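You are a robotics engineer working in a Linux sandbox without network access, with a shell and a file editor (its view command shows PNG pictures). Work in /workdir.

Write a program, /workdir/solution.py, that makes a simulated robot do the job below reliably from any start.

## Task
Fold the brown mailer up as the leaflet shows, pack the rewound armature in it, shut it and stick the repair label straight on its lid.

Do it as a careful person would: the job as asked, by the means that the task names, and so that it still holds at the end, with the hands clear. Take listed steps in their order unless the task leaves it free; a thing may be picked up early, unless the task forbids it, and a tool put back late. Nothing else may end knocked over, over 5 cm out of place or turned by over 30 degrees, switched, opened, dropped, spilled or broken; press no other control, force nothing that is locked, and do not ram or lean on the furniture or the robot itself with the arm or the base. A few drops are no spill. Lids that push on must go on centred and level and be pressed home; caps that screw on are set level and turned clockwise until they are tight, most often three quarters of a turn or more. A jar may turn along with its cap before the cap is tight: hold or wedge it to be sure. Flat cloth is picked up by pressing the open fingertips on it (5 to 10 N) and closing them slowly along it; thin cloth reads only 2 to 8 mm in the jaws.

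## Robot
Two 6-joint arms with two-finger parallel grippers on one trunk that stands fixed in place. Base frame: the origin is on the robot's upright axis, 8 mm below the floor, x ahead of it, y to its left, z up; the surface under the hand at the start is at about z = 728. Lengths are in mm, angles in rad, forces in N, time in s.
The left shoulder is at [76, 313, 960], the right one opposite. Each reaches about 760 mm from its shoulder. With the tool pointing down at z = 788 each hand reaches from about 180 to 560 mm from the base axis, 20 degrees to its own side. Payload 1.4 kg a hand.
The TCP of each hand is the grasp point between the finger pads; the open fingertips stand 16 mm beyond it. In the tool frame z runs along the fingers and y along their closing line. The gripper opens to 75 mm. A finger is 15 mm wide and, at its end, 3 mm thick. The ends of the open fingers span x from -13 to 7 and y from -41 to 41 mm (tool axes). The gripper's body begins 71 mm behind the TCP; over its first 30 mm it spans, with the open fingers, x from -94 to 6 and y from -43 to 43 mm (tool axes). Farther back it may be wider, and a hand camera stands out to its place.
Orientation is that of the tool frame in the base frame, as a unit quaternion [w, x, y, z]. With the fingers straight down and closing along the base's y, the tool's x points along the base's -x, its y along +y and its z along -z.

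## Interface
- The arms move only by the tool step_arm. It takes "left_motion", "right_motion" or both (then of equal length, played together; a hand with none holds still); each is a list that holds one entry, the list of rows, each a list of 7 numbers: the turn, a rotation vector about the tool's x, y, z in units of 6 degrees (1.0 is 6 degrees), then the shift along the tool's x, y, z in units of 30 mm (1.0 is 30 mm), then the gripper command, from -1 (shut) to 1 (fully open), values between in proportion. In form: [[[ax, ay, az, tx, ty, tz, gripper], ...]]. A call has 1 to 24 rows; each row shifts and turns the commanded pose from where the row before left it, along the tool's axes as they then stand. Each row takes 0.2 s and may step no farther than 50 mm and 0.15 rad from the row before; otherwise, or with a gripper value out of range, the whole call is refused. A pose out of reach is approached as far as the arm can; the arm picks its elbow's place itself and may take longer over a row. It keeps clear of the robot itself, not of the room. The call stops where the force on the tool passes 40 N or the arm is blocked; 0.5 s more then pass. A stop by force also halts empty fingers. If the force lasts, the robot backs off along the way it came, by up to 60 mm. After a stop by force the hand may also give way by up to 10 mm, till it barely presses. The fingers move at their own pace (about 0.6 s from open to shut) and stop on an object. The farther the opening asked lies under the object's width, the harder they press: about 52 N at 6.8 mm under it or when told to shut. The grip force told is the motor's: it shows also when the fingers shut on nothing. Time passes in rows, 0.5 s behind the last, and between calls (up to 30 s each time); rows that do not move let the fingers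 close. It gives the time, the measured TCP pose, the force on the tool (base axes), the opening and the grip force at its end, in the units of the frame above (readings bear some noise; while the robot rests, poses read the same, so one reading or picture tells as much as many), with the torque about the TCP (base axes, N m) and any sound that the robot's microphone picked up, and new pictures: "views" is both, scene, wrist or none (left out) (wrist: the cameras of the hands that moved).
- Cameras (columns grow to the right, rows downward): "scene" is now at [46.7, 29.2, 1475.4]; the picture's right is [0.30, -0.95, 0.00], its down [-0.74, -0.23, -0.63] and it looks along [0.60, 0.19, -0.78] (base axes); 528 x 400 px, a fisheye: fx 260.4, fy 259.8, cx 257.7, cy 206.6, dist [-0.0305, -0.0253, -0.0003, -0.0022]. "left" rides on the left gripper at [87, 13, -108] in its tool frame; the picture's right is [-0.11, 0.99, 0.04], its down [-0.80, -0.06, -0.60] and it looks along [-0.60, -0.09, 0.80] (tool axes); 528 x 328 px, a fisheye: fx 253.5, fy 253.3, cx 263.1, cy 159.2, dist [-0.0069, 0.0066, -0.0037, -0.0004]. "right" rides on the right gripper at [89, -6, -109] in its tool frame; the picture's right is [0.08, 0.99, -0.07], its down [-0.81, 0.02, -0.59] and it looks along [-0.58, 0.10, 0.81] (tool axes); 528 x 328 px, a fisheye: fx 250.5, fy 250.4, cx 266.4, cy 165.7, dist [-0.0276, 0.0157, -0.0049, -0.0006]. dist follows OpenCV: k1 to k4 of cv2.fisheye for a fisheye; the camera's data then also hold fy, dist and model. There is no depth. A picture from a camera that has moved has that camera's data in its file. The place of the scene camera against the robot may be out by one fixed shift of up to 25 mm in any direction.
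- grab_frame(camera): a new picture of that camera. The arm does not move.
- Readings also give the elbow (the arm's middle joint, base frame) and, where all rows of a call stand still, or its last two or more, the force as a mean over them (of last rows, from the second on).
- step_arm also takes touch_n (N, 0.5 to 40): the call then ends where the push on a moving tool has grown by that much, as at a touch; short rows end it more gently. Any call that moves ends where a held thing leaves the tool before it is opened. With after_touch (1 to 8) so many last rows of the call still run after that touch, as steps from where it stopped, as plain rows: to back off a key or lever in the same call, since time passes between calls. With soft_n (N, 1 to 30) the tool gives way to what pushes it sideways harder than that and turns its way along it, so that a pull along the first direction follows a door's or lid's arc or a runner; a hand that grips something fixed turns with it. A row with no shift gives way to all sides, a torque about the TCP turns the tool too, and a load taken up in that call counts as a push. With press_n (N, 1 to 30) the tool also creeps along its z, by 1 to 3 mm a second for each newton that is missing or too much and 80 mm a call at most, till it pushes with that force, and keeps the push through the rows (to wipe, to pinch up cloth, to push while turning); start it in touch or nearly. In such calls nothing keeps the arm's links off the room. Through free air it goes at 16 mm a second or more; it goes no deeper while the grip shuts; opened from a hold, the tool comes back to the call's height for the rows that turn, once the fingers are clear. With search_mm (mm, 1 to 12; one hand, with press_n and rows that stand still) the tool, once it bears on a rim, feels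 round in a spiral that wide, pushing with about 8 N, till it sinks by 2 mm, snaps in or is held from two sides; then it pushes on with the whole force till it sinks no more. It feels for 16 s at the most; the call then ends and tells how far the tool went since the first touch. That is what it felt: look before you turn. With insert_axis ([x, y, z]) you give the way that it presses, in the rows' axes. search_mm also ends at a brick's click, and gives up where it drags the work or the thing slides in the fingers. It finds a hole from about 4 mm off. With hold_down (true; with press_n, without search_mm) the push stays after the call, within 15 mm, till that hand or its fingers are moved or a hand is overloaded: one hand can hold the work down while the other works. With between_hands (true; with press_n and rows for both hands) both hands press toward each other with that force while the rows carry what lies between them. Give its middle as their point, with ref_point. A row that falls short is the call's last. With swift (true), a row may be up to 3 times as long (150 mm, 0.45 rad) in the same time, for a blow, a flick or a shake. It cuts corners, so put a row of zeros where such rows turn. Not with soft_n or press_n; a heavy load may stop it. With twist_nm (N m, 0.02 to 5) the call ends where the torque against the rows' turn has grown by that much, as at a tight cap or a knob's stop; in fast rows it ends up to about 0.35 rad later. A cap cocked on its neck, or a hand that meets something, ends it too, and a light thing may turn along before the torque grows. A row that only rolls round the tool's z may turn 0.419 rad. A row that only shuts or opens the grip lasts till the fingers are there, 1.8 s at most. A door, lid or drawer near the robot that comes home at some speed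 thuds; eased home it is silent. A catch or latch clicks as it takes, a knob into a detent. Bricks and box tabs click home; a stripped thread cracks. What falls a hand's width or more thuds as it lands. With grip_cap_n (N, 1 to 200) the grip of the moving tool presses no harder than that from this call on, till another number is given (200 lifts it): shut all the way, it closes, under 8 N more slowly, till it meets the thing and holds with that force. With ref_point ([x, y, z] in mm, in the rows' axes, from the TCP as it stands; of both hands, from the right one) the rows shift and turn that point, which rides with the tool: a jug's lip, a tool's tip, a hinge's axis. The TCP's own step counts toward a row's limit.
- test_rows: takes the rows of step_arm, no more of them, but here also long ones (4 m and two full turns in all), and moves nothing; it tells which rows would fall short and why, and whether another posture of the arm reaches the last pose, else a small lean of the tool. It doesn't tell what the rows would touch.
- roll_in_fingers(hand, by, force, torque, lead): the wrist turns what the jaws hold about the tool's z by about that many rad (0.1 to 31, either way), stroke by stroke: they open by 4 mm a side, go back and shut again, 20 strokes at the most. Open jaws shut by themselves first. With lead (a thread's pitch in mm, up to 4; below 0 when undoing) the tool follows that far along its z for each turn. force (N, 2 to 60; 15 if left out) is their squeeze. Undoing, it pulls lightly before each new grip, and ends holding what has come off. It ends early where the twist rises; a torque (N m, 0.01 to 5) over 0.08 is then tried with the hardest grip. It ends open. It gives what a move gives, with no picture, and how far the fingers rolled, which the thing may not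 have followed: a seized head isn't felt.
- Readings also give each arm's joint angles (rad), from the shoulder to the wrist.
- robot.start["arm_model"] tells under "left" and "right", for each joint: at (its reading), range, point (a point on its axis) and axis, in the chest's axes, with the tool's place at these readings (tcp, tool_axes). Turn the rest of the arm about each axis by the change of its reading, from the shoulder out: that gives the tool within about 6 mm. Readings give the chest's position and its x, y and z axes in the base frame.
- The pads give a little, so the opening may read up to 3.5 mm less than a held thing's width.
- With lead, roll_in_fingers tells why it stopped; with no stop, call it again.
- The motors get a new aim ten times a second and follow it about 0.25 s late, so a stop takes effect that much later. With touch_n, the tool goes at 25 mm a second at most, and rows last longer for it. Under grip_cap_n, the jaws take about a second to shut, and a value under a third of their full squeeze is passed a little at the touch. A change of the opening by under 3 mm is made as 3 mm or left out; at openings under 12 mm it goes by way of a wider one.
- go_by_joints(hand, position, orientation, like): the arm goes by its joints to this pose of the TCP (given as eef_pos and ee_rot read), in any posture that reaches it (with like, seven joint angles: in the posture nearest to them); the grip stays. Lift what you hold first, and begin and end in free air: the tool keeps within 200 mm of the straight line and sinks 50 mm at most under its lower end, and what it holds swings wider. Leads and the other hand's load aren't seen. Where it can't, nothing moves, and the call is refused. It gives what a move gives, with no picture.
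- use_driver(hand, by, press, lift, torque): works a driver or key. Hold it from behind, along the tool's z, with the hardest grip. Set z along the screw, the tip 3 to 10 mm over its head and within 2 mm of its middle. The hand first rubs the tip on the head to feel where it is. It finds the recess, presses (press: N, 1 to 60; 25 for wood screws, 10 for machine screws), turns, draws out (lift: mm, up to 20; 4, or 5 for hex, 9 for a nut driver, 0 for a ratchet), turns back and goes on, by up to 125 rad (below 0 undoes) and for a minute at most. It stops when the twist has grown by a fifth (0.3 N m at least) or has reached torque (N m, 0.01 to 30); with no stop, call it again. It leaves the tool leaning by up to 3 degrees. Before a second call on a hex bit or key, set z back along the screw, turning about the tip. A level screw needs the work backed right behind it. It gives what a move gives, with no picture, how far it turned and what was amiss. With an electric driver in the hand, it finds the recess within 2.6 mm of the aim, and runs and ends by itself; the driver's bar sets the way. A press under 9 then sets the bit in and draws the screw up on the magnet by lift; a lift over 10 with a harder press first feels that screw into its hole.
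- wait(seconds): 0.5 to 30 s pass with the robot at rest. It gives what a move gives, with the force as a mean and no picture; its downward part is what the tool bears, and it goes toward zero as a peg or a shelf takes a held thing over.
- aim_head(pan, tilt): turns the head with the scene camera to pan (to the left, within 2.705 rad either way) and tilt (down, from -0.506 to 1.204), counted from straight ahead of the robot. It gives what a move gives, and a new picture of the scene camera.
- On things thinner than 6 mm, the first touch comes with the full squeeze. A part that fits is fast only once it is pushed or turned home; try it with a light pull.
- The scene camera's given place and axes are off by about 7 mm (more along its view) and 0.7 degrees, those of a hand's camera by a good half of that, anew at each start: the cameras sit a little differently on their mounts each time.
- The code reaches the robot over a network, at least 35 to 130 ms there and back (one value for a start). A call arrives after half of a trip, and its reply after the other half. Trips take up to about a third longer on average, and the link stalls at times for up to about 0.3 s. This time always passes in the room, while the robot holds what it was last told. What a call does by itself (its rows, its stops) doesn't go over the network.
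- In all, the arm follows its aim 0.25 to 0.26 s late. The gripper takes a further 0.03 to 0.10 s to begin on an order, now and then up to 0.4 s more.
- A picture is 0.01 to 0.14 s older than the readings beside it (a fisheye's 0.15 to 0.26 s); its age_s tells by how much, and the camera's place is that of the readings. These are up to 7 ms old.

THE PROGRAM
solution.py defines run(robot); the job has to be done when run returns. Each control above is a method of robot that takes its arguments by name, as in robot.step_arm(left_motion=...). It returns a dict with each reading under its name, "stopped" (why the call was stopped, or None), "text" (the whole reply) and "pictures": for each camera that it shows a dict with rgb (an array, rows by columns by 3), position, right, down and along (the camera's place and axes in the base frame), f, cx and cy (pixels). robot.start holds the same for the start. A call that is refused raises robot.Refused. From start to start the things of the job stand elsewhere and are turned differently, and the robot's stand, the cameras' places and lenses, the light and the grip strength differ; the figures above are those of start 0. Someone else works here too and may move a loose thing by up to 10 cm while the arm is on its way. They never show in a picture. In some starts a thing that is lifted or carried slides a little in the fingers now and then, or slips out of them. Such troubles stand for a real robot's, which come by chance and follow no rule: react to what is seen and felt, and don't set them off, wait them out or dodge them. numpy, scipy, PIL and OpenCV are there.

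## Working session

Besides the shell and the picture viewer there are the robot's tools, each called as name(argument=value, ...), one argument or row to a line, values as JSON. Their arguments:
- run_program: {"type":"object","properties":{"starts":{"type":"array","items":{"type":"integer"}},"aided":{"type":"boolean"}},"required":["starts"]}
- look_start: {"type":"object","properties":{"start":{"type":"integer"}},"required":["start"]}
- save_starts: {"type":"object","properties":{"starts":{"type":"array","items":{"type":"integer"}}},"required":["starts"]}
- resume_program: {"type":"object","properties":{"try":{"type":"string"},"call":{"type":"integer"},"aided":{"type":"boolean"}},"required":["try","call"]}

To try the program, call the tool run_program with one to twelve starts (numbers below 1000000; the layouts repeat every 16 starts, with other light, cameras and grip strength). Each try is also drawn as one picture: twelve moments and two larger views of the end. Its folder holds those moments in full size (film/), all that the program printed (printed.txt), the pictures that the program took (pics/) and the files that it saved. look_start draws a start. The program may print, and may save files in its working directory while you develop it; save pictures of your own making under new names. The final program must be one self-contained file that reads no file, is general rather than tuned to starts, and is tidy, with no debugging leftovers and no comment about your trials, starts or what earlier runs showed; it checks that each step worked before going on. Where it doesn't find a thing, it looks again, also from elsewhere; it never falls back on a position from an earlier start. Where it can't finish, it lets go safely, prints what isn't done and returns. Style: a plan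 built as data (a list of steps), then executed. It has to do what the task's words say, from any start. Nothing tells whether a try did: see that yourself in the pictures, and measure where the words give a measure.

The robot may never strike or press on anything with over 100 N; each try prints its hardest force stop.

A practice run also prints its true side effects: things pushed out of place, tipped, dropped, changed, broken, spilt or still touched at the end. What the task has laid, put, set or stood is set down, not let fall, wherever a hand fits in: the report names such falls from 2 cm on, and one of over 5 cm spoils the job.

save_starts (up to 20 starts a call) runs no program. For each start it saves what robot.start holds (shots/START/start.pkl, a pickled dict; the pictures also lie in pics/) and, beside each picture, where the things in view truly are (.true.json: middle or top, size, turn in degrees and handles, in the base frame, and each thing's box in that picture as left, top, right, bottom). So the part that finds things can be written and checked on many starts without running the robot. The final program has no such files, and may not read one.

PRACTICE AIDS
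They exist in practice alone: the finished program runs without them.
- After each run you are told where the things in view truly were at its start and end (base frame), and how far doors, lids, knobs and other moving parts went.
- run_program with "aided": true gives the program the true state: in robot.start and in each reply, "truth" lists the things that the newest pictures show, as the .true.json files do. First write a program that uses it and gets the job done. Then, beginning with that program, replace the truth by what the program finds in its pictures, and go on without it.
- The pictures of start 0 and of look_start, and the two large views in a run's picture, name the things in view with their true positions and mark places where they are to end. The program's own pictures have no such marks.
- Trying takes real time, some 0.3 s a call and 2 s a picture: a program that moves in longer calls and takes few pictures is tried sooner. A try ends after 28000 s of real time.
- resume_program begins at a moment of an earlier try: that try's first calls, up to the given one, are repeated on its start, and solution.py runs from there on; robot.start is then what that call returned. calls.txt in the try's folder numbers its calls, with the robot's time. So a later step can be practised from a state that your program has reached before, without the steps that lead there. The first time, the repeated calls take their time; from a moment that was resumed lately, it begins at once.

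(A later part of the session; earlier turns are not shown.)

```bash
cd /workdir && for f in 2 9 11 14 15 16 18 19 20_latch 21 22 23 24 25; do echo "#### e$f"; cat exp/e$f.py; done
```

```text
#### e2
def drag(rig,goal,c=(0,15),r=95,N=5):
    L,R=rig.arms; b0=rig.box; mid=b0.toward(goal,.5); d=mid.R.T@Y
    spots={a:vec(*c,4)+a.side*r*d for a in (L,R)}; Hs={L:hand(-15,0),R:hand(15,0)}
    for a in (L,R): rig.jump(a,Pose(b0(spots[a])+40*Z,Hs[a]))
    rig.move({a:[Aim(Pose(b0(spots[a])+20*Z,Hs[a]),ZERO,0),Aim(Pose(b0(spots[a]),Hs[a])),Aim(Pose(b0(spots[a]),Hs[a]),-N*Z)] for a in (L,R)},60)
    spots={a:b0.inverse()(a.pose.p) for a in (L,R)}
    P=lambda a,s:b0.toward(goal,s)(spots[a])
    rig.move({a:[Aim(Pose(P(a,s),Hs[a]),N*(-Z+.6*unit(P(a,s+.01)-P(a,s)))) for s in np.linspace(0,1,8)] for a in (L,R)},50); note(where(rig,L),where(rig,R))
    rig.move({a:Aim(Pose(a.pose.p,Hs[a]),-N*Z) for a in (L,R)})
    rig.move({a:[Aim(Pose(a.pose.p,Hs[a])),Aim(Pose(a.pose.p+40*Z,Hs[a]))] for a in (L,R)},60); upd(rig)

def pinch(rig,a,crease,d,length,top=42,cap=18,N=13):
    """crease: point on the crease (box), d: direction to the free edge (box)"""
    d=vec(*d); c=vec(*crease,0); axis=np.cross(d,Z); D=rig.box.R@d
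    hd=bearing(D)-90*np.sign(D[1]); H0=rig.box.R.T@hand(hd); s=np.sign(H0[:,1]@d)
    def A(p,r,F,gap,half,sh=1):
        H=turn(axis,r)@H0; aim=AT(rig,p+H@vec(0,s*half,0),H,F,gap)
        return aim._replace(torque=sh*np.cross(rig.box(p)-aim.pose.p,aim.force))
    def tips(): return f"A{rig.box.inverse()(a.pose((0,-s*a.gap/2,0)))} B{rig.box.inverse()(a.pose((0,s*a.gap/2,0)))} {a.gap}"
    p=c+d*(length+5-75)
    rig.move({a:[A(p+40*Z,-2,ZERO,75,37.5),A(p+10*Z,-2,ZERO,75,37.5)]}); rig.settle(a,within=1.2)
    rig.move({a:[A(p+3*Z,-2,ZERO,75,37.5),A(p+2.5*Z,-2,-N*Z,75,37.5,.6)]},60); note(tips())
    rig.move({a:a.aim._replace(gap=0)},400,grip_cap_n=cap); note(tips())
    p=rig.box.inverse()(a.pose((0,-s*a.gap/2,0))); h=a.gap/2
    rig.move({a:[A(p,r,-N*Z,0,h) for r in np.linspace(5,top,6)]},150); note(tips()); truth(rig,('right','left'))
    rig.move({a:[A(p,top,ZERO,0,h),A(p+3*Z,top,ZERO,75,h)]},400); 
    rig.move({a:A(p+40*Z+15*d,0,ZERO,75,h)},300,grip_cap_n=200); return upd(rig)
#### e9
def lift(rig,a,c,d,length,f,t,top,holder,g=20,lean=10,hd=0,dbg=False):
    d=vec(*d); c=vec(*c,0); axis=np.cross(d,Z); H0=hand(hd); s=np.sign(H0[:,1]@d)
    def pad(p,F=ZERO,r=lean):
        H=turn(axis,-r)@H0; return AT(rig,p-H@vec(0,s*g/2,0),H,F,g)
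    def pos(): return rig.box.inverse()(a.pose((0,s*g/2,0)))
    e=c+length*d; hold=holder.aim
    rig.move({a:[pad(e+8*d+40*Z),pad(e+8*d+12*Z)]})
    rig.move({a:[pad(e+8*d),pad(e+8*d,-3*Z),pad(e,-3*Z-3*d)]},50)
    rig.move({a:pad(e-2*d,-3*Z-f*d),holder:hold._replace(force=hold.force+rig.box.R@d*f*.45)}); note(pos(),where(rig,a),where(rig,holder))
    r=(pos()-c)@d
    def edge(al):
        R=turn(axis,al); k=np.interp(al,(0,25,60),(1,1,.25))
        return pad(c+R@d*r-np.interp(al,(0,30,90),(0,0,10))*Z,R@(-k*f*d+t*Z),lean+max(0,al-30)/4),hold._replace(force=hold.force+rig.box.R@d*f*.45*k)
    A=[edge(al) for al in np.linspace(0,top,10)]
    if dbg:
        for u,v in A: rig.move({a:u,holder:v},80); note(pos(),where(rig,a)); upd(rig)
    else: rig.move({a:[u for u,v in A],holder:[v for u,v in A]},80); note(pos(),where(rig,a)); upd(rig)
    rig.move({a:[pad(c+turn(axis,al)@d*(r+k)) for al,k in ((top*.8,0),(top*.6,6),(top*.5,30))],holder:hold},100)
    return upd(rig,'free')
def stick(rig,c,d,al,r,H,t=0,off=4):
    R=turn(np.cross(d,Z),al); return AT(rig,vec(*c,1.5)+R@(r*vec(*d)-off*Z),H,R@Z*t,0)
def press(rig,a,p,H,N,gap):
    rig.move({a:[AT(rig,(*p,90),H,gap=gap),AT(rig,(*p,20),H)]}); rig.move({a:[AT(rig,(*p,4),H),AT(rig,(*p,4),H,(0,0,-N))]},60)
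def up(rig,a,z=100):
    p=a.pose.p; rig.move({a:[Aim(Pose(p,a.aim.pose.R)),Aim(Pose((p[0],p[1],max(p[2],rig.box.p[2]+z)),a.aim.pose.R))]})
#### e11
x=25; H0=hand(0,0)
def floor(b): return hinge((0,BACK_Y,1.5),-X,b)
def held(rig,b,f,F=ZERO,T=0,box=None,gap=0):
    box=box or rig.box
    P=box*floor(b)*hinge((0,FRONT_Y,1.5),-X,f); tip=P*Pose((x,FRONT_Y-WALL+35,1.5),turn(X,90)@H0); F=box.R@vec(*F)
    return Aim(tip,F,gap,np.cross(P((x,FRONT_Y,1.5))-tip.p,F)-T*box.R@X)
def run(robot):
    rig=resume(robot,'side'); L,R=rig.arms
    rig.move({R:AT(rig,(0,-130,50),hand(0))})
    press(rig,L,(x,70),hand(0,0,-45),16,0)
    if lift(rig,R,(x,BACK_Y),-Y,151.2,11,2,30,L).get('B',9)<2: return
    mark(rig,'x1')
    def scoop(b,depth,gap,F=ZERO,z=0):
        H=turn(X,55)@H0
        return AT(rig,floor(b)((x,FRONT_Y-WALL+depth,z))+H@vec(0,gap/2,0),H,floor(b).R@vec(*F),gap)
    rig.move({R:[scoop(0,-25,50,z=40),scoop(0,-15,50,z=10)]})
    rig.move({R:[scoop(0,-12,50,(0,0,-1.5),2.5),scoop(0,8,50,(0,1.5,-1.5),2.5)]},60); note(where(rig,R)); upd(rig)
    rig.move({R:[scoop(8,15,45,(0,2,1.5)),scoop(20,25,30,(0,1.5,2)),scoop(35,35,14,(0,.5,1))]},60); note(where(rig,R)); truth(rig,('right','left'))
    rig.move({R:held(rig,35,0)},grip_cap_n=25,pause=1); note(where(rig,R),R.gap); truth(rig,('right','left'))
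    rig.move({R:[held(rig,b,0,floor(b).R@Z*t) for b,t in ((50,1),(65,1.4),(50,.5),(40,0))]},100)
    rig.move({L:[AT(rig,(x,70,4),hand(0,0,-45)),AT(rig,(x,90,130),hand(0,0,-45)),AT(rig,(x,270,150),hand(0,0,-45))]})
    rig.move({R:[held(rig,40-f,f,(0,0,-V),T) for f,V,T in ((10,3,200),(20,5,300),(30,5,200),(40,5,100))]},80); note(where(rig,R)); upd(rig)
    rig.move({R:[held(rig,0,f,(0,0,-7),2*f) for f in (60,75,90,100)]},100); note(where(rig,R)); upd(rig)
    mark(rig,'x2')
#### e14
def run(robot):
    rig=resume(robot,'x2'); L,R=rig.arms
    HL=hand(0,0,-35)
    rig.move({R:[held(rig,0,f,(0,0,-4),4*max(0,f-49)) for f in (80,60,48)]},100)
    rig.move({L:AT(rig,(x,120,160),HL)}); press(rig,L,(x,25),HL,15,0)
    rig.move({R:held(rig,0,48,gap=25)},100,grip_cap_n=200); rig.move({R:Aim(R.aim.pose*Pose((0,0,-50)))}); upd(rig)
    def S(al,M,r=48): return stick(rig,(x,FRONT_Y),-Y,al,r,hand(0,0,58),M/r)
    hold=L.aim
    def go(P,v=80):
        A=[S(*p) for p in P]; rig.move({R:A,L:[hold._replace(force=hold.force-.4*a.force*(1,1,0)) for a in A]},v); note(where(rig,L),where(rig,R)); upd(rig)
    rig.move({R:[AT(rig,(x,-115,45),hand(0,0,58),gap=0),AT(rig,(x,-110,25),hand(0,0,58))]})
    go([(35,0),(50,0),(70,80),(90,170),(105,210),(120,240,45),(135,270,42)])
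    go([(143,350,40),(148,420,38)])
    rig.move({R:R.aim._replace(force=rig.box.R@vec(0,3.5,-11))})
    H=hand(0,0,-50)
    rig.move({L:[AT(rig,(x,25,4),HL),AT(rig,(x,70,90),HL),AT(rig,(x,265,140),H),AT(rig,(x,265,30),H),AT(rig,(x,215,30),H)]}); note(where(rig,R)); upd(rig)
    hold=R.aim
    def go(P,v=100):
        A=[stick(rig,(x,BACK_Y),Y,al,r,H,M/r) for al,r,M in P]; rig.move({L:A,R:[hold._replace(force=hold.force-.6*a.force*(1,1,0)) for a in A]},v); note(where(rig,L),where(rig,R)); return upd(rig)
    go([(22,180,0),(40,175,80),(55,150,110),(65,90,130),(75,50,150),(90,50,180),(105,50,210),(120,50,240)])
    go([(130,48,250),(137,46,270)])
    def down(al,V,k): return stick(rig,(x,BACK_Y),Y,al,44,H)._replace(force=rig.box.R@vec(0,-k*V,-V))
    rig.move({L:down(136,6,.42)})
    rig.move({R:[S(*p) for p in ((135,150,38),(110,50,30),(90,0,25),(40,0,25),(15,0,90))]},80); note(where(rig,L)); upd(rig)
    for p in ((142,9,.33),(147,12,.28),(150,14,.25)):
        rig.move({L:down(*p)},60); note(where(rig,L)); upd(rig)
    rig.robot.wait(seconds=10); upd(rig)
    rig.move({L:[stick(rig,(x,BACK_Y),Y,al,r,H,M/r) for al,r,M in ((135,44,150),(110,48,50),(90,50,0),(55,60,0))]},80); upd(rig)
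    mark(rig,'x3'); turn_box(rig)
#### e15
def side_hand(s,heading,pitch,roll):
    """box-frame orientation for work on side s; heading 0 = toward the lid, 90 = toward the middle"""
    return hand(90+s*heading,pitch,s*roll)
def hold_floor(rig,a,s,N=16):
    """a comes from side s"""
    H=side_hand(s,90,35,-10)
    rig.move({a:[AT(rig,(s*190,-40,130),side_hand(s,60,25,0),gap=0),AT(rig,(s*100,-15,100),H)]}); press(rig,a,(s*15,0),H,N,0)
def leave_floor(rig,a,s):
    H=side_hand(s,90,35,-10)
    rig.move({a:[AT(rig,(s*15,0,4),H),AT(rig,(s*20,-8,95),H),AT(rig,(s*190,-40,130),side_hand(s,60,25,0))]})
def ear(rig,a,s,e,wall,top=150,hold=5):
    """e=+1 back, -1 front"""
    H=side_hand(s,0,25,48) if e>0 else side_hand(s,0,15,48); z=14
    c=vec(s*EAR_X,e*(BACK_Y+z*cos(wall)),z); axis=-s*e*Z
    def S(al,M=0,r=31,dz=0):
        R=turn(axis,al); n=R@Y*e; return AT(rig,c+R@X*s*r+7*n+dz*Z,H,-n*M/r,0)
    if e>0: rig.move({a:[AT(rig,(s*175,0,70),H,gap=0),AT(rig,(s*170,68,25),H),AT(rig,(s*127,68,z),H)]})
    else: rig.move({a:[AT(rig,(s*165,-50,80),H,gap=0),AT(rig,(s*165,-68,22),H),AT(rig,(s*127,-66,z),H)]})
    rig.move({a:[S(al,M) for al,M in ((-5,0),(10,50),(25,60),(45,30),(70,40),(95,55),(120,68),(135,75),(top,85))]},70); note(where(rig,a)); upd(rig)
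    rig.robot.wait(seconds=hold)
    rig.move({a:[S(al,M) for al,M in ((130,40),(110,20),(90,0),(70,0))]+[AT(rig,(s*135,0,25),H),AT(rig,(s*160,-10,90),H)]},100); return upd(rig)
def turn_box(rig):
    global x
    L,R=rig.arms; x=75
    rig.move({L:[AT(rig,(25,150,60),hand(0,0,-50)),Aim(Pose((330,300,900),hand(-20,0,-20)))]})
    a=held(rig,0,85,gap=30); top=a._replace(pose=a.pose*Pose((0,0,-55)))
    rig.move({R:[AT(rig,(x,-90,80),hand(0,0,30)),top]}); rig.settle(R); rig.move({R:a},80); upd(rig)
    rig.move({R:held(rig,0,85)},grip_cap_n=25); upd(rig)
    b0=rig.box; goal=flat_pose(395,10,b0.p[2],-82)
    rig.move({R:[held(rig,0,85,(0,0,-1),0,b0.toward(goal,s)) for s in np.linspace(0,1,6)]},100); rig.box=goal; upd(rig)
    rig.move({R:R.aim._replace(gap=30,force=ZERO)},100,grip_cap_n=200)
    rig.move({R:[Aim(R.aim.pose*Pose((0,0,-60))),AT(rig,(150,-60,130),hand(70)),AT(rig,(190,-40,130),side_hand(1,60,25,0))]}); A=upd(rig)
    mark(rig,'x4')
    for s,a,h in ((-1,L,R),(1,R,L)):
        hold_floor(rig,h,-s)
        ear(rig,a,s,-1,A.get('F',85)); ear(rig,a,s,1,A.get('B',80))
        if s<0: leave_floor(rig,h,-s)
    mark(rig,'x5')
#### e16
def on_inner(s,o,phi,r,y,off):
    P=panel_poses({('outer',s):o,('top',s):phi/2,('inner',s):phi/2})['inner',s]
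    return P((s*(INNER_X+r),y,-off)),P.R
def side_lift(rig,a,s,f=5.5):
    H=side_hand(s,0,0,10); y=-5; g=24; out=H[:,1]*np.sign(H[0,1]*s)
    def tip(p,F=ZERO): return AT(rig,vec(*p)-out*g/2,H,F,g)
    e=vec(s*END_X,y,0); d=s*X
    rig.move({a:[tip(e+12*d+90*Z),tip(e+12*d+12*Z)]})
    rig.move({a:[tip(e+12*d),tip(e+12*d,-3*Z),tip(e,-3*Z-3*d),tip(e-2*d,-3*Z-f*d)]},50); note(where(rig,a))
    def edge(al,f,t,k=0):
        p,R=on_inner(s,al,0,55.5+k,y,0); return tip(p,R@(-f*d+t*Z))
    rig.move({a:[edge(al,f,t) for al,f,t in ((0,f,0),(5,f,.6),(10,f,1),(15,f,1.3),(20,f-.5,1.4),(25,f-1,1.4))]},60); note(where(rig,a)); upd(rig)
    rig.move({a:[edge(25,0,0,4),edge(23,0,0,25)]},100); return upd(rig)
def roll_aim(rig,s,o,phi,r,roll,gap,F):
    p,R=on_inner(s,o,phi,r,-5,np.interp(phi,(0,90),(3,0))); H=side_hand(s,0,np.interp(o,(30,80),(5,25)),roll)
    if gap is None: gap=(100.5-s*p[0])/cos(roll)
    out=H[:,1]*np.sign(H[0,1]*s); F=R@Z*F
    if phi>100: F=F*(0,0,1)
    return AT(rig,p+out*gap/2,H,F,gap)
def side_roll(rig,a,s):
    for P in ([(35,18,47,33,0,.5),(50,18,47,35,0,.6),(65,18,45,38,20,.7),(78,18,43,41,50,.8),(90,20,42,41,60,1.5),(90,40,42,41,60,2.5),(90,60,43,41,None,1.5)],[(90,90,43,30,None,1.5)],[(90,112,42,22,None,2),(90,135,42,15,None,2)],[(90,155,42,8,None,2)],[(90,180,42,0,None,0)]):
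        rig.move({a:[roll_aim(rig,s,*p) for p in P]},70); note(where(rig,a),a.gap); upd(rig)
    rig.move({a:a.aim._replace(gap=0)},grip_cap_n=15); note(where(rig,a),a.gap); upd(rig)
def side_scoop(rig,a,s):
    H=side_hand(s,0,5,33)
    rig.move({a:[AT(rig,(s*240,-5,20),H,gap=0),AT(rig,(s*238,-5,2),H,(0,0,-1)),AT(rig,(s*212,-5,2),H,(-s*1.5,0,-1))]},60); note(where(rig,a))
    def S(o,phi,r):
        aim=roll_aim(rig,s,o,phi,r,33,0,1); return aim._replace(force=aim.force-rig.box.R@X*s*1.5)
    rig.move({a:[S(3,18,50),S(14,20,50),S(25,20,50)]},70); note(where(rig,a)); upd(rig)
def run(robot):
    rig=resume(robot,'x5'); L,R=rig.arms
    side_lift(rig,R,1); side_scoop(rig,R,1)
    if _ALL.get('Ro',20)<10: return
    mark(rig,'x6')
    side_roll(rig,R,1)
    rig.move({R:R.aim._replace(gap=30)},grip_cap_n=200); upd(rig); mark(rig,'x7')
#### e18
def wall_aim(rig,s,f=90,F=ZERO,gap=0,box=None,back=0,T=ZERO):
    box=box or rig.box
    P=box*hinge((0,FRONT_Y,1.5),-X,f-90); tip=P*Pose((s*35,FRONT_Y,26),side_hand(s,90,30,0))*Pose((0,0,-back)); F=box.R@vec(*F)
    return Aim(tip,F,gap,np.cross(P((s*35,FRONT_Y,1.5))-tip.p,F)+box.R@vec(*T))
def grip_wall(rig,a,s,f):
    rig.move({a:[wall_aim(rig,s,f,gap=30,back=85),wall_aim(rig,s,f,gap=30,back=55)]}); rig.settle(a)
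    rig.move({a:wall_aim(rig,s,f,gap=30)},80); rig.move({a:wall_aim(rig,s,f)},grip_cap_n=30)
    rig.move({a:wall_aim(rig,s,90,(0,0,-12))}); note(where(rig,a),a.gap); upd(rig)
def drop_wall(rig,a,s):
    rig.move({a:wall_aim(rig,s,90)}); rig.move({a:wall_aim(rig,s,88,gap=30)},grip_cap_n=200)
    rig.move({a:[wall_aim(rig,s,88,gap=30,back=85),AT(rig,(s*200,-40,140),side_hand(s,40,20,0))]})
def side(rig,a,h,s):
    tilted=rig.box*Pose(5*Z)*hinge((-s*OUTER_X,0,0),-s*Y,3)*hinge((0,BACK_Y,0),-X,4)
    H=side_hand(s,0,5,30)
    rig.move({h:wall_aim(rig,-s,box=tilted),a:[AT(rig,(s*240,-5,90),H,gap=0)]}); upd(rig)
    rig.move({a:[AT(rig,(s*240,-5,20),H),AT(rig,(s*238,-5,3),H),AT(rig,(s*215,-5,3),H)]},80); note(where(rig,a))
    def S(o,phi,r):
        aim=roll_aim(rig,s,o,phi,r,33,0,1); return aim._replace(force=aim.force-rig.box.R@X*s*1.5)
    rig.move({a:[S(8,8,50),S(15,14,50),S(25,16,50)],h:[wall_aim(rig,-s,90,(0,0,-6)),wall_aim(rig,-s,90,(0,0,-14))]},70); note(where(rig,a)); upd(rig)
    for P in ([(35,10,47,33,0,.5),(50,8,45,35,0,.6),(65,8,42,38,20,.7),(78,8,36,41,50,.8),(90,10,30,41,60,1.5),(90,30,30,41,60,4)],[(90,50,33,41,None,2.5),(90,65,38,41,None,1.5)],[(90,90,40,30,None,1.5)],[(90,112,40,22,None,2),(90,135,40,15,None,2)],[(90,155,40,8,None,2)],[(90,176,40,-2,None,0)]):
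        rig.move({a:[roll_aim(rig,s,*p) for p in P]},70); note(where(rig,a),a.gap); upd(rig)
    rig.move({a:roll_aim(rig,s,90,180,40,-4,10,0)._replace(gap=0)},grip_cap_n=20); note(where(rig,a),a.gap); upd(rig)
    rig.move({a:a.aim._replace(gap=30)},grip_cap_n=200); upd(rig)
def run(robot):
    rig=resume(robot,'x5'); L,R=rig.arms
    leave_floor(rig,L,-1); grip_wall(rig,L,-1,78); mark(rig,'x6')
    side(rig,R,L,1); mark(rig,'x7')
#### e19
def off_side(rig,a,s):
    rig.move({a:[Aim(a.aim.pose*Pose((0,0,-40))),AT(rig,(s*170,-30,130),side_hand(s,40,20,0))]}); upd(rig,'off')
def side(rig,a,h,s):
    tilted=rig.box*Pose(5*Z)*hinge((-s*OUTER_X,0,0),-s*Y,3)*hinge((0,BACK_Y,0),-X,4)
    H=side_hand(s,0,5,30)
    rig.move({h:wall_aim(rig,-s,box=tilted),a:[AT(rig,(s*240,-5,90),H,gap=0)]})
    rig.move({a:[AT(rig,(s*240,-5,20),H),AT(rig,(s*238,-5,3),H),AT(rig,(s*215,-5,3),H)]},80)
    def S(o,phi,r):
        aim=roll_aim(rig,s,o,phi,r,33,0,1); return aim._replace(force=aim.force-rig.box.R@X*s*1.5)
    rig.move({a:[S(8,8,50),S(15,14,50),S(25,16,50)],h:[wall_aim(rig,-s,90,(0,0,-6)),wall_aim(rig,-s,90,(0,0,-14))]},70); upd(rig)
    P=[(35,10,47,33,0,.5),(50,8,45,35,0,.6),(65,8,42,38,20,.7),(78,8,36,41,50,.8),(90,10,30,41,60,1.5),(90,30,30,41,60,4),(90,50,33,41,None,2.5),(90,65,38,41,None,1.5),(90,90,40,30,None,1.5),(90,112,42,22,None,2),(90,135,45,15,None,2),(90,158,50,4,None,2)]
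    rig.move({a:[roll_aim(rig,s,*p) for p in P]},70); note(where(rig,a),a.gap); upd(rig); mark(rig,'x8b')
    rig.move({a:roll_aim(rig,s,90,180,43,-2,10,0)._replace(gap=5)},60,grip_cap_n=25); note(where(rig,a),a.gap); upd(rig)
    a.aim=a.aim._replace(gap=0)
    rig.move({a:roll_aim(rig,s,90,180,49,-2,10,0)._replace(gap=0,force=-8*Z)},40,grip_cap_n=6); note(where(rig,a),a.gap); upd(rig)
    rig.move({a:a.aim._replace(force=ZERO)})
    rig.move({a:a.aim._replace(gap=30)},grip_cap_n=200); upd(rig)
    H=side_hand(s,0,25,0)
    rig.move({a:[AT(rig,(s*95,-5,75),H),AT(rig,(s*92,-5,72),H,gap=0)]}); rig.settle(a)
    rig.move({a:[AT(rig,(s*92,-5,63),H),AT(rig,(s*92,-5,62),H,(0,0,-12))]},50); note(where(rig,a),a.gap); upd(rig)
def run(robot):
    rig=resume(robot,'x8'); L,R=rig.arms
    side(rig,L,R,-1)
    off_side(rig,L,-1); drop_wall(rig,R,1); upd(rig,'free'); mark(rig,'x9')
#### e20_latch
def gf(rig,a): return re.findall(a.name+r'_grasp_force: (\S+)',rig.heard)[-1:]
def run(robot):
    rig=resume(robot,'x8b'); L,R=rig.arms; a,s=L,-1
    H=side_hand(s,0,25,-2)
    W=lambda z,gap,x=95,F=ZERO:AT(rig,(s*x,-5,z),H,F,gap)
    rig.move({a:W(22,0)},60,grip_cap_n=20,pause=2); note(where(rig,a),a.gap,gf(rig,a)); upd(rig)
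    rig.move({a:[W(20,0,96,(s*6,0,0)),W(20,16,98,(s*6,0,0))]},100,grip_cap_n=200); note(where(rig,a),a.gap,gf(rig,a)); upd(rig)
    rig.move({a:W(8,16,98,(s*6,0,-7))},30); note(where(rig,a),a.gap,gf(rig,a)); upd(rig)
    rig.move({a:[W(10,16,96),W(12,26),W(40,30)]},80); note(where(rig,a),a.gap,gf(rig,a)); upd(rig)
    off_side(rig,L,-1); drop_wall(rig,R,1); upd(rig,'free')
    a,s=R,1; H=side_hand(s,0,15,0)
    rig.move({a:[AT(rig,(s*92,0,100),H,gap=0),AT(rig,(s*92,0,72),H)]}); rig.settle(a)
    rig.move({a:[AT(rig,(s*92,0,62),H,(0,0,-14)),AT(rig,(s*92,0,64),H)]},50); off_side(rig,a,s); mark(rig,'x9')
#### e21
def seat(rig,a,s):
    H=side_hand(s,0,15,0)
    rig.move({a:[AT(rig,(s*92,0,100),H,gap=0),AT(rig,(s*92,0,72),H)]}); rig.settle(a,within=1.5)
    rig.move({a:[AT(rig,(s*92,0,62),H,(0,0,-14)),AT(rig,(s*92,0,64),H)]},50); off_side(rig,a,s)
def run(robot):
    rig=resume(robot,'x9'); L,R=rig.arms
    seat(rig,L,-1)
    c=vec(213,337,741); H=hand(52); z=rig.box.p[2]
    rig.move({L:[Aim(Pose((300,300,900),hand(20)),gap=75),Aim(Pose(c+130*Z,H))],R:[Aim(Pose((340,-300,900),hand(-10)),gap=75),Aim(Pose((413,-435,860),hand(36)))]}); T=truth(rig,('left','right'))[2]
    note([T.get(k) for k in ('rewound armature','repair label','label feeder')])
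    rig.move({L:Aim(Pose(c+60*Z,hand(90))),R:Aim(Pose((364,-470,830),hand(36,35)))}); truth(rig,('left','right'))
    rig.move({R:Aim(Pose((370,-376,900),hand(0,0)))})
    mark(rig,'x10')
#### e22
def probe(rig,a,poses):
    rows=[]; cur=a.command
    for P in poses:
        st=Pose(TIP)*(cur.inverse()*P)*Pose(-TIP); cur=P
        rows.append([float(v) for v in (*(rotvec(st.R)/math.radians(6)),*(st.p/30),1.0)])
    return rig.robot.test_rows(**{a.name+'_motion':[rows]})
def run(robot):
    rig=resume(robot,'x9'); L,R=rig.arms
    seat(rig,L,-1)
    rig.move({L:[Aim(Pose((340,300,860),hand(0)),gap=75)],R:[Aim(Pose((340,-300,900),hand(-10)),gap=75)]}); mark(rig,'x10')
    D=[]
    for h in (0,45,90,-45,-90):
        for lean in (0,20):
            out=[]
            for z in (720,740,760,790,820,850):
                H=turn(Y,lean)@hand(h)
                r=probe(rig,L,[Pose((340,330,z),H),Pose((150,330,z),H)]); t=r['text']
                if not D: note(t)
                D.append((h,lean,z,t)); m=re.findall(r'row (\d): ([^;]*); short by ([\d.]+)',t)
                out.append(' '.join(f"{k}{'B' if 'body' in w else 'r'}{150+float(d):.0f}" for k,w,d in m) or 'ok')
            note(h,lean,out)
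#### e23
def pack(rig,c,yaw,lean):
    L=rig.left; H=turn(Y,lean)@hand(yaw); G=Pose(c+H@vec(0,0,9),H)
    rig.move({L:[Aim(G*Pose((0,0,-70)),gap=62),Aim(G*Pose((0,0,-35)))]}); rig.settle(L,within=1.5); rig.move({L:Aim(G)},80)
    rig.move({L:Aim(G,gap=0)},400,grip_cap_n=200); note(L.gap)
    rig.move({L:[Aim(Pose(G.p+vec(10,0,40),H),4*Z),Aim(Pose(G.p+vec(60,0,110),H),4*Z)]},100); note(where(rig,L),L.gap)
    pitch=math.degrees(math.asin(H[:,2]@vec(cos(yaw),sin(yaw),0))); K=hand(0,pitch); P=lambda z,w=4,gap=None:AT(rig,vec(0,4,z)+K@vec(0,0,9),K,(0,0,w),gap)
    rig.move({L:[P(130),P(90)]}); rig.settle(L,within=1.2); note(where(rig,L),L.gap,truth(rig,('left',))[2].get('rewound armature'))
    rig.move({L:[P(24),P(20,0)]},60); note(where(rig,L)); rig.move({L:P(21,0,48)},60); rig.move({L:[P(90,0),P(130,0),AT(rig,(-190,0,170),hand(30))]})
    note(truth(rig,('left','scene'))[2].get('rewound armature')); return upd(rig)
def UP(rig,B): return rig.box*hinge((0,BACK_Y,1.5),X,B-90)
def tuck_aim(rig,s,B,t=0,gap=0,back=0,F=ZERO,T=ZERO):
    P=UP(rig,B)*hinge((0,BACK_Y,150.3),X,t)*Pose((s*20,BACK_Y,165),side_hand(s,90,48,0))*Pose((0,0,-back))
    return Aim(P,F,gap,T)
def grip_tuck(rig,a,s,B):
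    rig.move({a:[tuck_aim(rig,s,B,0,50,120),tuck_aim(rig,s,B,0,50,70)]}); rig.settle(a,within=1.5)
    rig.move({a:tuck_aim(rig,s,B,0,50)},100); rig.move({a:tuck_aim(rig,s,B)},400,grip_cap_n=30)
    rig.move({a:tuck_aim(rig,s,88)}); note(where(rig,a),a.gap); upd(rig)
def drop_tuck(rig,a,s,B,t=0):
    rig.move({a:tuck_aim(rig,s,B,t,40)},grip_cap_n=200); rig.move({a:tuck_aim(rig,s,B,t,40,120)})
def wing(rig,a,h,s,B=84,hold=2):
    U=UP(rig,B); H=side_hand(s,90,48,0); held=h.aim
    def W(w,M=0,r=36,off=2,dz=0,gap=None):
        n=vec(s*sin(w),cos(w),0); p=vec(s*WING_X,BACK_Y,108+dz)+r*vec(s*cos(w),-sin(w),0)+off*n
        if gap is None: gap=max(0,BACK_Y+3-p[1])
        return Aim(U*Pose(p+Y*gap/2+s*X*5,H),U.R@(-n*M/r),gap)
    def go(P,v=80):
        A=[W(*p) for p in P]
        rig.move({a:A,h:[held._replace(force=-.7*u.force,torque=-.7*np.cross(u.pose.p-held.pose.p,u.force)*Z) for u in A]},v); note(where(rig,a),a.gap); return upd(rig)
    rig.move({a:[W(-10,0,120,2,50),W(-15,0,60),W(-15,0,36)]})
    go([(0,0,36,5),(15,120,36,5),(30,80,36,4),(60,80)]); go([(90,100),(120,120)]); go([(150,140)])
    rig.move({a:W(175,0,34,gap=6)._replace(gap=0),h:held},grip_cap_n=15); note(a.gap); upd(rig)
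    rig.robot.wait(seconds=hold)
    rig.move({a:[W(150),W(120),W(90),W(70),W(40,0,90,2,40)]},grip_cap_n=200); return upd(rig,'free')
def run(robot):
    rig=resume(robot,'x10'); L,R=rig.arms
    A=pack(rig,vec(213,337,741),52,15); mark(rig,'x11')
    grip_tuck(rig,L,-1,A['B']); wing(rig,R,L,1); drop_tuck(rig,L,-1,84); A=upd(rig)
    grip_tuck(rig,R,1,A['B']); wing(rig,L,R,-1,hold=6); mark(rig,'x12')
    for P in ([(80,0,0),(78,15,250),(76,30,200),(74,60,170)],[(70,90,200),(63,115,240)]):
        rig.move({R:[tuck_aim(rig,1,B,t,F=UP(rig,B).R@Y*M/150,T=rig.box.R@X*M) for B,t,M in P]},120); note(where(rig,R)); upd(rig)
    rig.robot.wait(seconds=6)
    rig.move({R:[tuck_aim(rig,1,78,90),tuck_aim(rig,1,84,65)]}); drop_tuck(rig,R,1,84,65); upd(rig,'free'); mark(rig,'x13')
#### e24
def nudge(rig,a,s,B0=70):
    H=side_hand(s,90,50,0)
    N=lambda B,x,dz=0,F=0:Aim(UP(rig,B)*Pose((s*x,BACK_Y+6,100+dz),turn(X,90-B)@H),rig.box.R@vec(0,-F,0),0)
    rig.move({a:[N(80,190,30),N(B0-8,160),N(B0-8,110)]}); rig.move({a:N(92,110,0,1.2)},80); upd(rig,'nudge')
    rig.move({a:[N(78,110),N(78,170,10),AT(rig,(s*200,-20,130),side_hand(s,40,20,0))]}); upd(rig,'free')
def latch(rig,a,h,s):
    H=side_hand(s,0,25,-5)
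    W=lambda z,gap,x=95,F=ZERO:AT(rig,(s*x,-8,z),H,F,gap)
    rig.move({a:W(22,0)},80,grip_cap_n=20,pause=2); A=upd(rig)
    if s>0:
        drop_wall(rig,h,-s); grip_tuck(rig,h,-s,A['B']); rig.move({h:tuck_aim(rig,-s,92,F=-10*Z)}); upd(rig,'swapped')
    held=h.aim
    C=lambda N:held._replace(force=held.force-rig.box.R@X*s*N*(.4 if s>0 else .8))
    rig.move({a:W(22,0,95,(s*5,0,0)),h:C(5)})
    for N in (8,12,15):
        rig.move({a:[W(26,20,99,(s*4,0,0)),W(26,20,99,(s*N,0,0))],h:[C(4),C(N)]},100,grip_cap_n=200); note(where(rig,a)); c='click' in rig.heard; upd(rig)
        rig.move({a:W(22,20,99,(s*N,0,-N)),h:C(N*.7)},100); note(where(rig,a),where(rig,h)); c|='click' in rig.heard; upd(rig)
        if c: break
    rig.move({a:[W(14,20,97),W(14,28),W(75,30)],h:held},100); upd(rig)
def side(rig,a,h,s,nud):
    tilted=rig.box*Pose(5*Z)*hinge((-s*OUTER_X,0,0),-s*Y,3)*hinge((0,BACK_Y,0),-X,4)
    H=side_hand(s,0,5,30)
    rig.move({h:wall_aim(rig,-s,box=tilted),a:[AT(rig,(s*240,-5,90),H,gap=0)]})
    rig.move({a:[AT(rig,(s*240,-5,20),H),AT(rig,(s*238,-5,3),H),AT(rig,(s*215,-5,3),H)]},80)
    def S(o,phi,r):
        aim=roll_aim(rig,s,o,phi,r,33,0,1); return aim._replace(force=aim.force-rig.box.R@X*s*1.5)
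    rig.move({a:[S(8,8,50),S(15,14,50),S(25,16,50)],h:[wall_aim(rig,-s,90,(0,0,-6)),wall_aim(rig,-s,90,(0,0,-14))]},70); upd(rig)
    P=[(35,10,47,33,0,.5),(50,8,45,35,0,.6),(65,8,42,38,20,.7),(78,8,36,41,50,.8),(90,10,30,41,60,1.5),(90,30,30,41,60,4),(90,50,33,41,None,2.5),(90,65,38,41,None,1.5),(90,90,40,30,None,1.5),(90,112,42,22,None,2),(90,135,45,15,None,2),(90,158,50,4,None,2)]
    rig.move({a:[roll_aim(rig,s,*p) for p in P]},70)
    upd(rig,'low'); mark(rig,'low%d'%s); latch(rig,a,h,s)
    if _ALL.get('Ro' if s>0 else 'Lo',90)<85: raise Trouble('open')
    seat(rig,a,s)
def run(robot):
    rig=resume(robot,'low1'); L,R=rig.arms
    latch(rig,R,L,1)
    if _ALL.get('Ro',90)<85: return
    seat(rig,R,1); drop_tuck(rig,L,-1,90); rig.move({L:AT(rig,(-200,-40,140),side_hand(-1,40,20,0))}); A=upd(rig,'free'); grip_wall(rig,R,1,A['F']); side(rig,L,R,-1,False); drop_wall(rig,R,1)
    rig.move({L:[Aim(Pose((340,300,860),hand(0)),gap=75)]}); upd(rig)
    A=pack(rig,vec(213,337,741),52,15); mark(rig,'x11')
    if A['B']<80: return
    grip_tuck(rig,L,-1,A['B']); wing(rig,R,L,1,88); drop_tuck(rig,L,-1,88); A=upd(rig)
    grip_tuck(rig,R,1,A['B']); wing(rig,L,R,-1,88,hold=6); mark(rig,'x12')
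#### e25
def run(robot):
    rig=resume(robot,'x10'); L,R=rig.arms; U=UP(rig,72); a,s=L,-1
    for p in (35,48,65):
        H=side_hand(s,90,p,0); z0=202.5-87*cos(p)+6*sin(p)
        P=lambda z,gap,N=0:Aim(U*Pose((-s*35,BACK_Y,z),H),U.R@Z*-N,gap)
        rig.move({a:[P(235,40)._replace(pose=U*Pose((s*40,BACK_Y,235),H)),P(z0+20,40),P(z0+15,18)]}); rig.settle(a)
        out=[]
        for dz in range(10,-50,-6):
            rig.move({a:P(z0+dz,18)},40); f=(U.R.T@a.push())[2]; Q=U.inverse()*a.pose; out.append(f'{Q.p[2]-202.5:.0f}:{f:.1f}')
            if f<-4.5: break
        note(p,z0-202.5,math.degrees(math.acos(-Q.R[2,2])),out); upd(rig)
        rig.move({a:P(z0+20,40)})
```

```bash
cd /workdir && ls tmp | head -80; ls runs | tail -20; ls shots/7 shots/7/pics; cat dev/geo.py dev/mont.py; cat shots/7/pics/*scene.true.json | head -c 3500
```

```text
D.pkl
a.png
all0.png
all1.png
b.png
m.png
o.txt
039_start7
040_start7
041_start7
042_start7
043_start7
044_start7
045_start7
046_start7
047_start7
048_start7
049_start7
050_start7
051_start7
052_start7
053_start7
054_start7
055_start7
056_start7
057_start7
058_start7
shots/7:
pics
start.pkl

shots/7/pics:
000_left.json
000_left.png
000_left.true.json
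000_right.json
000_right.png
000_right.true.json
000_scene.json
000_scene.png
000_scene.true.json
import pickle,json,numpy as np,cv2
def load(s):
    d=pickle.load(open(f'/workdir/shots/{s}/start.pkl','rb'))
    T={}
    for c in ['scene','left','right']:
        for t in json.load(open(f'/workdir/shots/{s}/pics/000_{c}.true.json'))['things']: T[t['name']]=t
    return d,T
def project(p,P):
    P=np.asarray(P,float)-p['position']
    x,y,z=P@p['right'],P@p['down'],P@p['along']
    r=np.hypot(x,y)+1e-9; t=np.arctan2(r,z); k=p['dist']
    td=t*(1+k[0]*t**2+k[1]*t**4+k[2]*t**6+k[3]*t**8)
    return np.stack([p['cx']+p['f']*td*x/r,p['cy']+p['fy']*td*y/r],-1)
def ray(p,uv):
    uv=np.asarray(uv,float); a=(uv[...,0]-p['cx'])/p['f']; b=(uv[...,1]-p['cy'])/p['fy']
    td=np.hypot(a,b)+1e-9; t=td.copy(); k=p['dist']
    for _ in range(12): t=td/(1+k[0]*t**2+k[1]*t**4+k[2]*t**6+k[3]*t**8)
    s=np.sin(t)/td
    return (a*s)[...,None]*np.array(p['right'])+(b*s)[...,None]*np.array(p['down'])+np.cos(t)[...,None]*np.array(p['along'])
def onz(p,uv,z):
    d=ray(p,uv); return p['position']+d*((z-p['position'][2])/d[...,2:3])
import glob
def log(run):
    f=open(glob.glob(f'/workdir/runs/{run}*/log.pkl')[0],'rb'); out=[]
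    while True:
        try: out.append(pickle.load(f))
        except Exception: return out
import sys,cv2,numpy as np
# mont.py out cols scale files...   (wrist pictures are turned upright)
out,cols,sc=sys.argv[1],int(sys.argv[2]),float(sys.argv[3]); ims=[]
for f in sys.argv[4:]:
    im=cv2.imread(f)
    if f.endswith('left.png') or f.endswith('right.png'): im=im[::-1,::-1].copy()
    im=cv2.resize(im,None,fx=sc,fy=sc,interpolation=cv2.INTER_CUBIC if sc>1 else cv2.INTER_AREA)
    cv2.putText(im,f.split('/')[-1][:-4],(3,14),0,0.5,(0,255,255),1); ims.append(im)
H=max(i.shape[0] for i in ims);W=max(i.shape[1] for i in ims)
M=np.zeros((H*-(-len(ims)//cols),W*cols,3),np.uint8)
for k,i in enumerate(ims): M[k//cols*H:k//cols*H+i.shape[0],k%cols*W:k%cols*W+i.shape[1]]=i
cv2.imwrite(out,M)
{"time_s": 0.0, "things": [{"name": "brown mailer", "centre": [335.0, 4.0, 724.0], "size": [196.0, 93.0, 3.0], "yaw": -75.0, "tilt": 0, "foot_top_z": [723.0, 726.0], "box": [245, 286, 320, 328]}, {"name": "rewound armature", "centre": [213.0, 337.0, 741.0], "size": [155.0, 36.0, 36.0], "yaw": 52.0, "tilt": 0, "foot_top_z": [723.0, 759.0], "box": [147, 309, 175, 341]}, {"name": "brown mailer inside", "top": [339.0, 5.0, 726.0], "size": [152.0, 66.0], "yaw": -75.0}, {"name": "repair label", "centre": [413.0, -435.0, 798.0], "size": [70.0, 66.0, 0.0], "yaw": -54.0, "tilt": 0, "foot_top_z": [798.0, 799.0], "box": [409, 257, 438, 287]}, {"name": "brown mailer left back ear", "centre": [378.0, 134.0, 724.0], "handles": [[371.0, 147.0, 724.0]], "moves": "turns", "axis": [0.97, 0.25, 0.0], "pivot": [385.0, 116.0, 724.0], "now": 0.0, "shut_open": [90.0, 0.0], "box": [230, 282, 246, 300]}, {"name": "brown mailer left outer wall", "centre": [302.0, 128.0, 724.0], "moves": "turns", "axis": [0.97, 0.25, 0.0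], "pivot": [310.0, 100.0, 724.0], "now": -0.0, "shut_open": [90.0, 0.0], "box": [225, 298, 250, 331]}, {"name": "brown mailer left wall top", "centre": [294.0, 160.0, 724.0], "moves": "turns", "axis": [0.97, 0.25, 0.0], "pivot": [295.0, 157.0, 724.0], "now": -0.0, "shut_open": [90.0, 0.0], "box": [223, 302, 230, 329]}, {"name": "brown mailer left lid wing", "centre": [453.0, 147.0, 724.0], "handles": [[456.0, 169.0, 724.0]], "moves": "turns", "axis": [0.97, 0.25, 0.0], "pivot": [457.0, 126.0, 724.0], "now": 0.0, "shut_open": [90.0, 0.0], "box": [227, 258, 246, 280]}, {"name": "brown mailer left inner wall", "centre": [286.0, 191.0, 724.0], "handles": [[281.0, 212.0, 724.0]], "moves": "turns", "axis": [0.97, 0.25, 0.0], "pivot": [293.0, 163.0, 724.0], "now": -0.0, "shut_open": [90.0, 0.0], "box": [203, 301, 227, 332]}, {"name": "brown mailer back wall", "centre": [408.0, 24.0, 724.0], "moves": "turns", "axis": [0.25, -0.97, 0.0], "pivot": [380.0, 16.0, 724.0], "now": -0.0, "shut_open": [90.0, 0.0], "box": [243, 270, 310, 298]}, {"name": "brown mailer right inner wall", "centre": [383.0, -182.0, 724.0], "handles": [[389.0, -203.0, 724.0]], "moves": "turns", "axis": [-0.97, -0.25, 0.0], "pivot": [376.0, -154.0, 724.0], "now": -0.0, "shut_open": [90.0, 0.0], "box": [330, 279, 359, 310]}, {"name": "brown mailer left front ear", "centre": [234.0, 97.0, 724.0], "handles": [[234.0, 112.0, 724.0]], "moves": "turns", "axis": [0.97, 0.25, 0.0], "pivot": [237.0, 77.0, 724.0], "now": -0.0, "shut_open": [90.0, 0.0], "box": [237, 328, 254, 347]}, {"name": "brown mailer right wall top", "centre": [375.0, -151.0, 724.0], "moves": "turns", "axis": [-0.97, -0.25, 0.0], "pivot": [374.0, -148.0, 724.0], "now": -0.0, "shut_open": [90.0, 0.0], "box": [327, 283, 341, 310]}, {"name": "brown mailer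 lid", "centre": [480.0, 42.0, 724.0], "moves": "turns", "axis": [0.25, -0.97, 0.0], "pivot": [437.0, 31.0, 724.0], "now": -0.0, "shut_open": [90.0, 0.0], "box": [242, 248, 303, 281]}, {"name": "brown mailer right outer wall", "centre": [367.0, -119.0, 724.0], "moves": "turns", "axis": [-0.97, -0.25, 0.0], "pivot": [360.0, -91.0, 724.0], "now": -0.0, "shut_open": [90.0, 0.0], "box": [309, 282, 340, 315]}, {"name": "brown mailer right front ear", "centre": [292.0, -126.0, 724.0], "handles": [[299.0, -139.0, 724.0]], "moves": "turns", "axis": [-0.97, -0.25, 0.0], "pivot": [284.0, -107.0, 724.0], "now": -0.0, "shut_open": [90.0, 0.0], "box": [317, 313, 336, 332]}]}
```

View /workdir/start0/pics/000_scene.png

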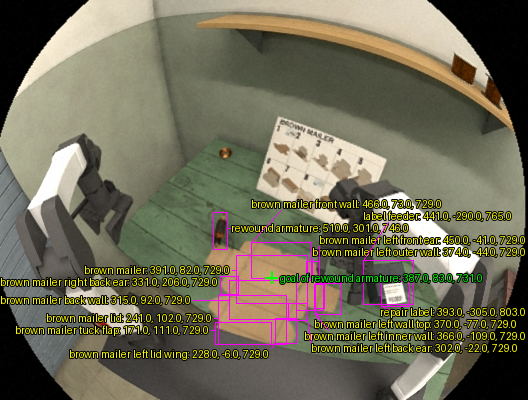

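```bash
cd /workdir && ls runs/056_start7 runs/056_start7/pics | head -80; cat runs/056_start7/out.txt; echo; cat runs/057_start7/out.txt; echo; cat runs/051_start7/out.txt; echo; cat runs/045_start7/out.txt
```

```text
runs/056_start7:
calls.txt
film
film.png
log.pkl
out.txt
pics
printed.txt
solution.py

runs/056_start7/pics:
230_scene.json
230_scene.png
233_right.json
233_right.png
234_left.json
234_left.png
235_scene.json
235_scene.png
237_right.json
237_right.png
238_left.json
238_left.png
239_scene.json
239_scene.png
243_right.json
243_right.png
244_left.json
244_left.png
245_scene.json
245_scene.png
248_right.json
248_right.png
249_left.json
249_left.png
250_scene.json
250_scene.png
253_right.json
253_right.png
254_left.json
254_left.png
255_scene.json
255_scene.png
257_right.json
257_right.png
258_left.json
258_left.png
259_scene.json
259_scene.png
261_right.json
261_right.png
262_left.json
262_left.png
263_scene.json
263_scene.png
265_right.json
265_right.png
266_left.json
266_left.png
267_scene.json
267_scene.png
269_right.json
269_right.png
270_left.json
270_left.png
271_scene.json
271_scene.png
#204 nudge B=93 F=91 Lbe=85 Lfe=97 Rbe=84 Rfe=100 Rw=4 box=(399, 7, 726, -83, 2)
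#208 free B=85 F=89 Rw=1 box=(399, 7, 724, -83, 0)
#214 B=83 F=91 Ri=8 Ro=23 Rt=9 box=(395, 18, 725, -83, 0)
#219 low Rbe=89 Rfe=97 Ri=87 Ro=89 Rt=69
MARK low1 219
#224 Rfe=89 Ri=111
r [107. -8.1 6.4] F[7.5 -0.9 -5.5] l [-39. -46.8 22.7] F[-1.6 0.4 -18.3]
#228 
r [109.6 -11. 5.1] F[11.4 -0.9 -9.4] l [-40.3 -48. 21.8] F[-4. 0.2 -17.7]
#232 Rt=67
r [112. -14.2 4. ] F[14.4 -0.5 -12.8] l [-42.1 -48.1 21.1] F[-5.8 0.2 -17.3]
#236 
#240 Rbe=84 Ri=68 Ro=58 Rt=40
CRASH Trouble('open') [('run', 840), ('side', 836)]

#223 B=83 F=91 Lbe=85 Lfe=97 Rbe=89 Rfe=89 Ri=112 Ro=90 Rt=67 box=(395, 18, 724, -82, 0)
l [-20.1 56.1 161.8] F[-0.9 -0.4 1.4] 2.3
#233 Ri=114 Rt=65 box=(395, 21, 725, -82, 0) lid=5
#237 swapped lid=9
r [107.6 -6.9 22.6] F[6.5 -1.5 2.8]
#242 B=85 Rt=63 lid=5 tuck=2
r [106.9 -12.8 11.8] F[7.1 -1.4 -4.4] l [-21.5 46.1 158.7] F[-3.3 -1.4 -6.8]
#246 box=(395, 19, 724, -81, 0)
r [112.9 -11.8 21. ] F[9.6 -1.4 2.8]
#250 B=90 F=89 Lo=2 Ri=116 box=(394, 13, 729, -81, 4)
r [109.6 -13.5 13.7] F[10.7 -1.7 -7.3] l [-24.7 44.4 159.7] F[-5.3 -0.9 -6.9]
#254 box=(394, 12, 726, -81, 1) lid=0
r [116.6 -10.2 23.1] F[11.8 -1.2 1.5]
#258 box=(395, 3, 731, -80, 4)
r [111.4 -15.9 14.3] F[13.4 -1.6 -11. ] l [-31.1 45.9 161.7] F[-6.5 -1. -6.9]
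#262 Ri=114 Rt=65
#266 B=87 F=86 Ri=76 Ro=72 Rt=41 box=(391, 8, 729, -82, 2) lid=2

l [-94.3 -3.1 21.4] F[-0.5 -0.3 0.5] 9.1 ['14.4']
#275 B=71 F=91 Lbe=90 Lfe=89 Li=111 Lo=90 Lt=68 Rbe=89 Ri=102 Ro=89 Rt=76 box=(393, 10, 725, -84, 0)
l [-105.2 -3.5 19.6] F[-4.6 0.1 -0.8] 16.3 ['2.6']
#279 Li=105 Lt=74 box=(392, 13, 725, -83, 0)
l [-103.6 -6.1 3.8] F[-5.8 -0.2 -6.1] 16.3 ['2.6']
#283 Li=101 Lt=79
l [-96.4 -4.3 39.6] F[0.1 -0.3 1.9] 31.2 ['0.0']
#287 
#291 off 
#297 free 
#307 off Ri=89 Rt=89 heard: clicktime_s: 306.8
MARK x9 307

#244 off B=72 F=91 Lbe=85 Lfe=97 Rbe=89 Ri=102 Ro=89 Rt=76 box=(397, 18, 724, -83, 0)
#250 free box=(395, 18, 724, -83, 0)
r [36.6 -44.6 25.4] F[-0.5 0.1 -12.7] 2.7
#260 
MARK x8 260
#264 box=(391, 14, 732, -83, 5)
l [-220.2 -5.1 1.9] F[1.7 0.5 -1.7]
l [-192.9 -6.1 63.8] F[0.6 0.2 0.6]
#269 Li=8 Lo=26 Lt=9 box=(391, 8, 725, -83, 0)
l [-105.2 -9. 74.9] F[4.7 1.4 -4. ] 60.4
#273 Lbe=90 Li=12 Lo=90 Lt=17
l [-85.9 -8.5 62.3] F[4. 1.2 -3.6] 51.7
#277 Lt=53
l [-80.4 -7.2 51.4] F[2.2 1.2 -4.4] 54.7
#281 Lt=77
l [-81.1 -3.9 33.6] F[1.1 1.1 -5. ] 39.1
#285 Li=40 Lt=89
l [-86.3 -3.6 27.5] F[0.4 0.6 -3.7] 27.0
#289 Li=62
l [-90.9 -3.3 27.5] F[-0.4 1.5 -4.4] 15.2
#293 Lfe=91 Li=95 Lt=74
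l [-95.2 -3.7 27.8] F[-0.1 1.8 -5.1] 9.5
#297 Lfe=89 Li=110 Lt=69
#301 Lbe=88 Li=93 Lo=88
#305 off Lbe=85 Li=56 Lo=51 Lt=49
#311 free 
MARK x9 311
```

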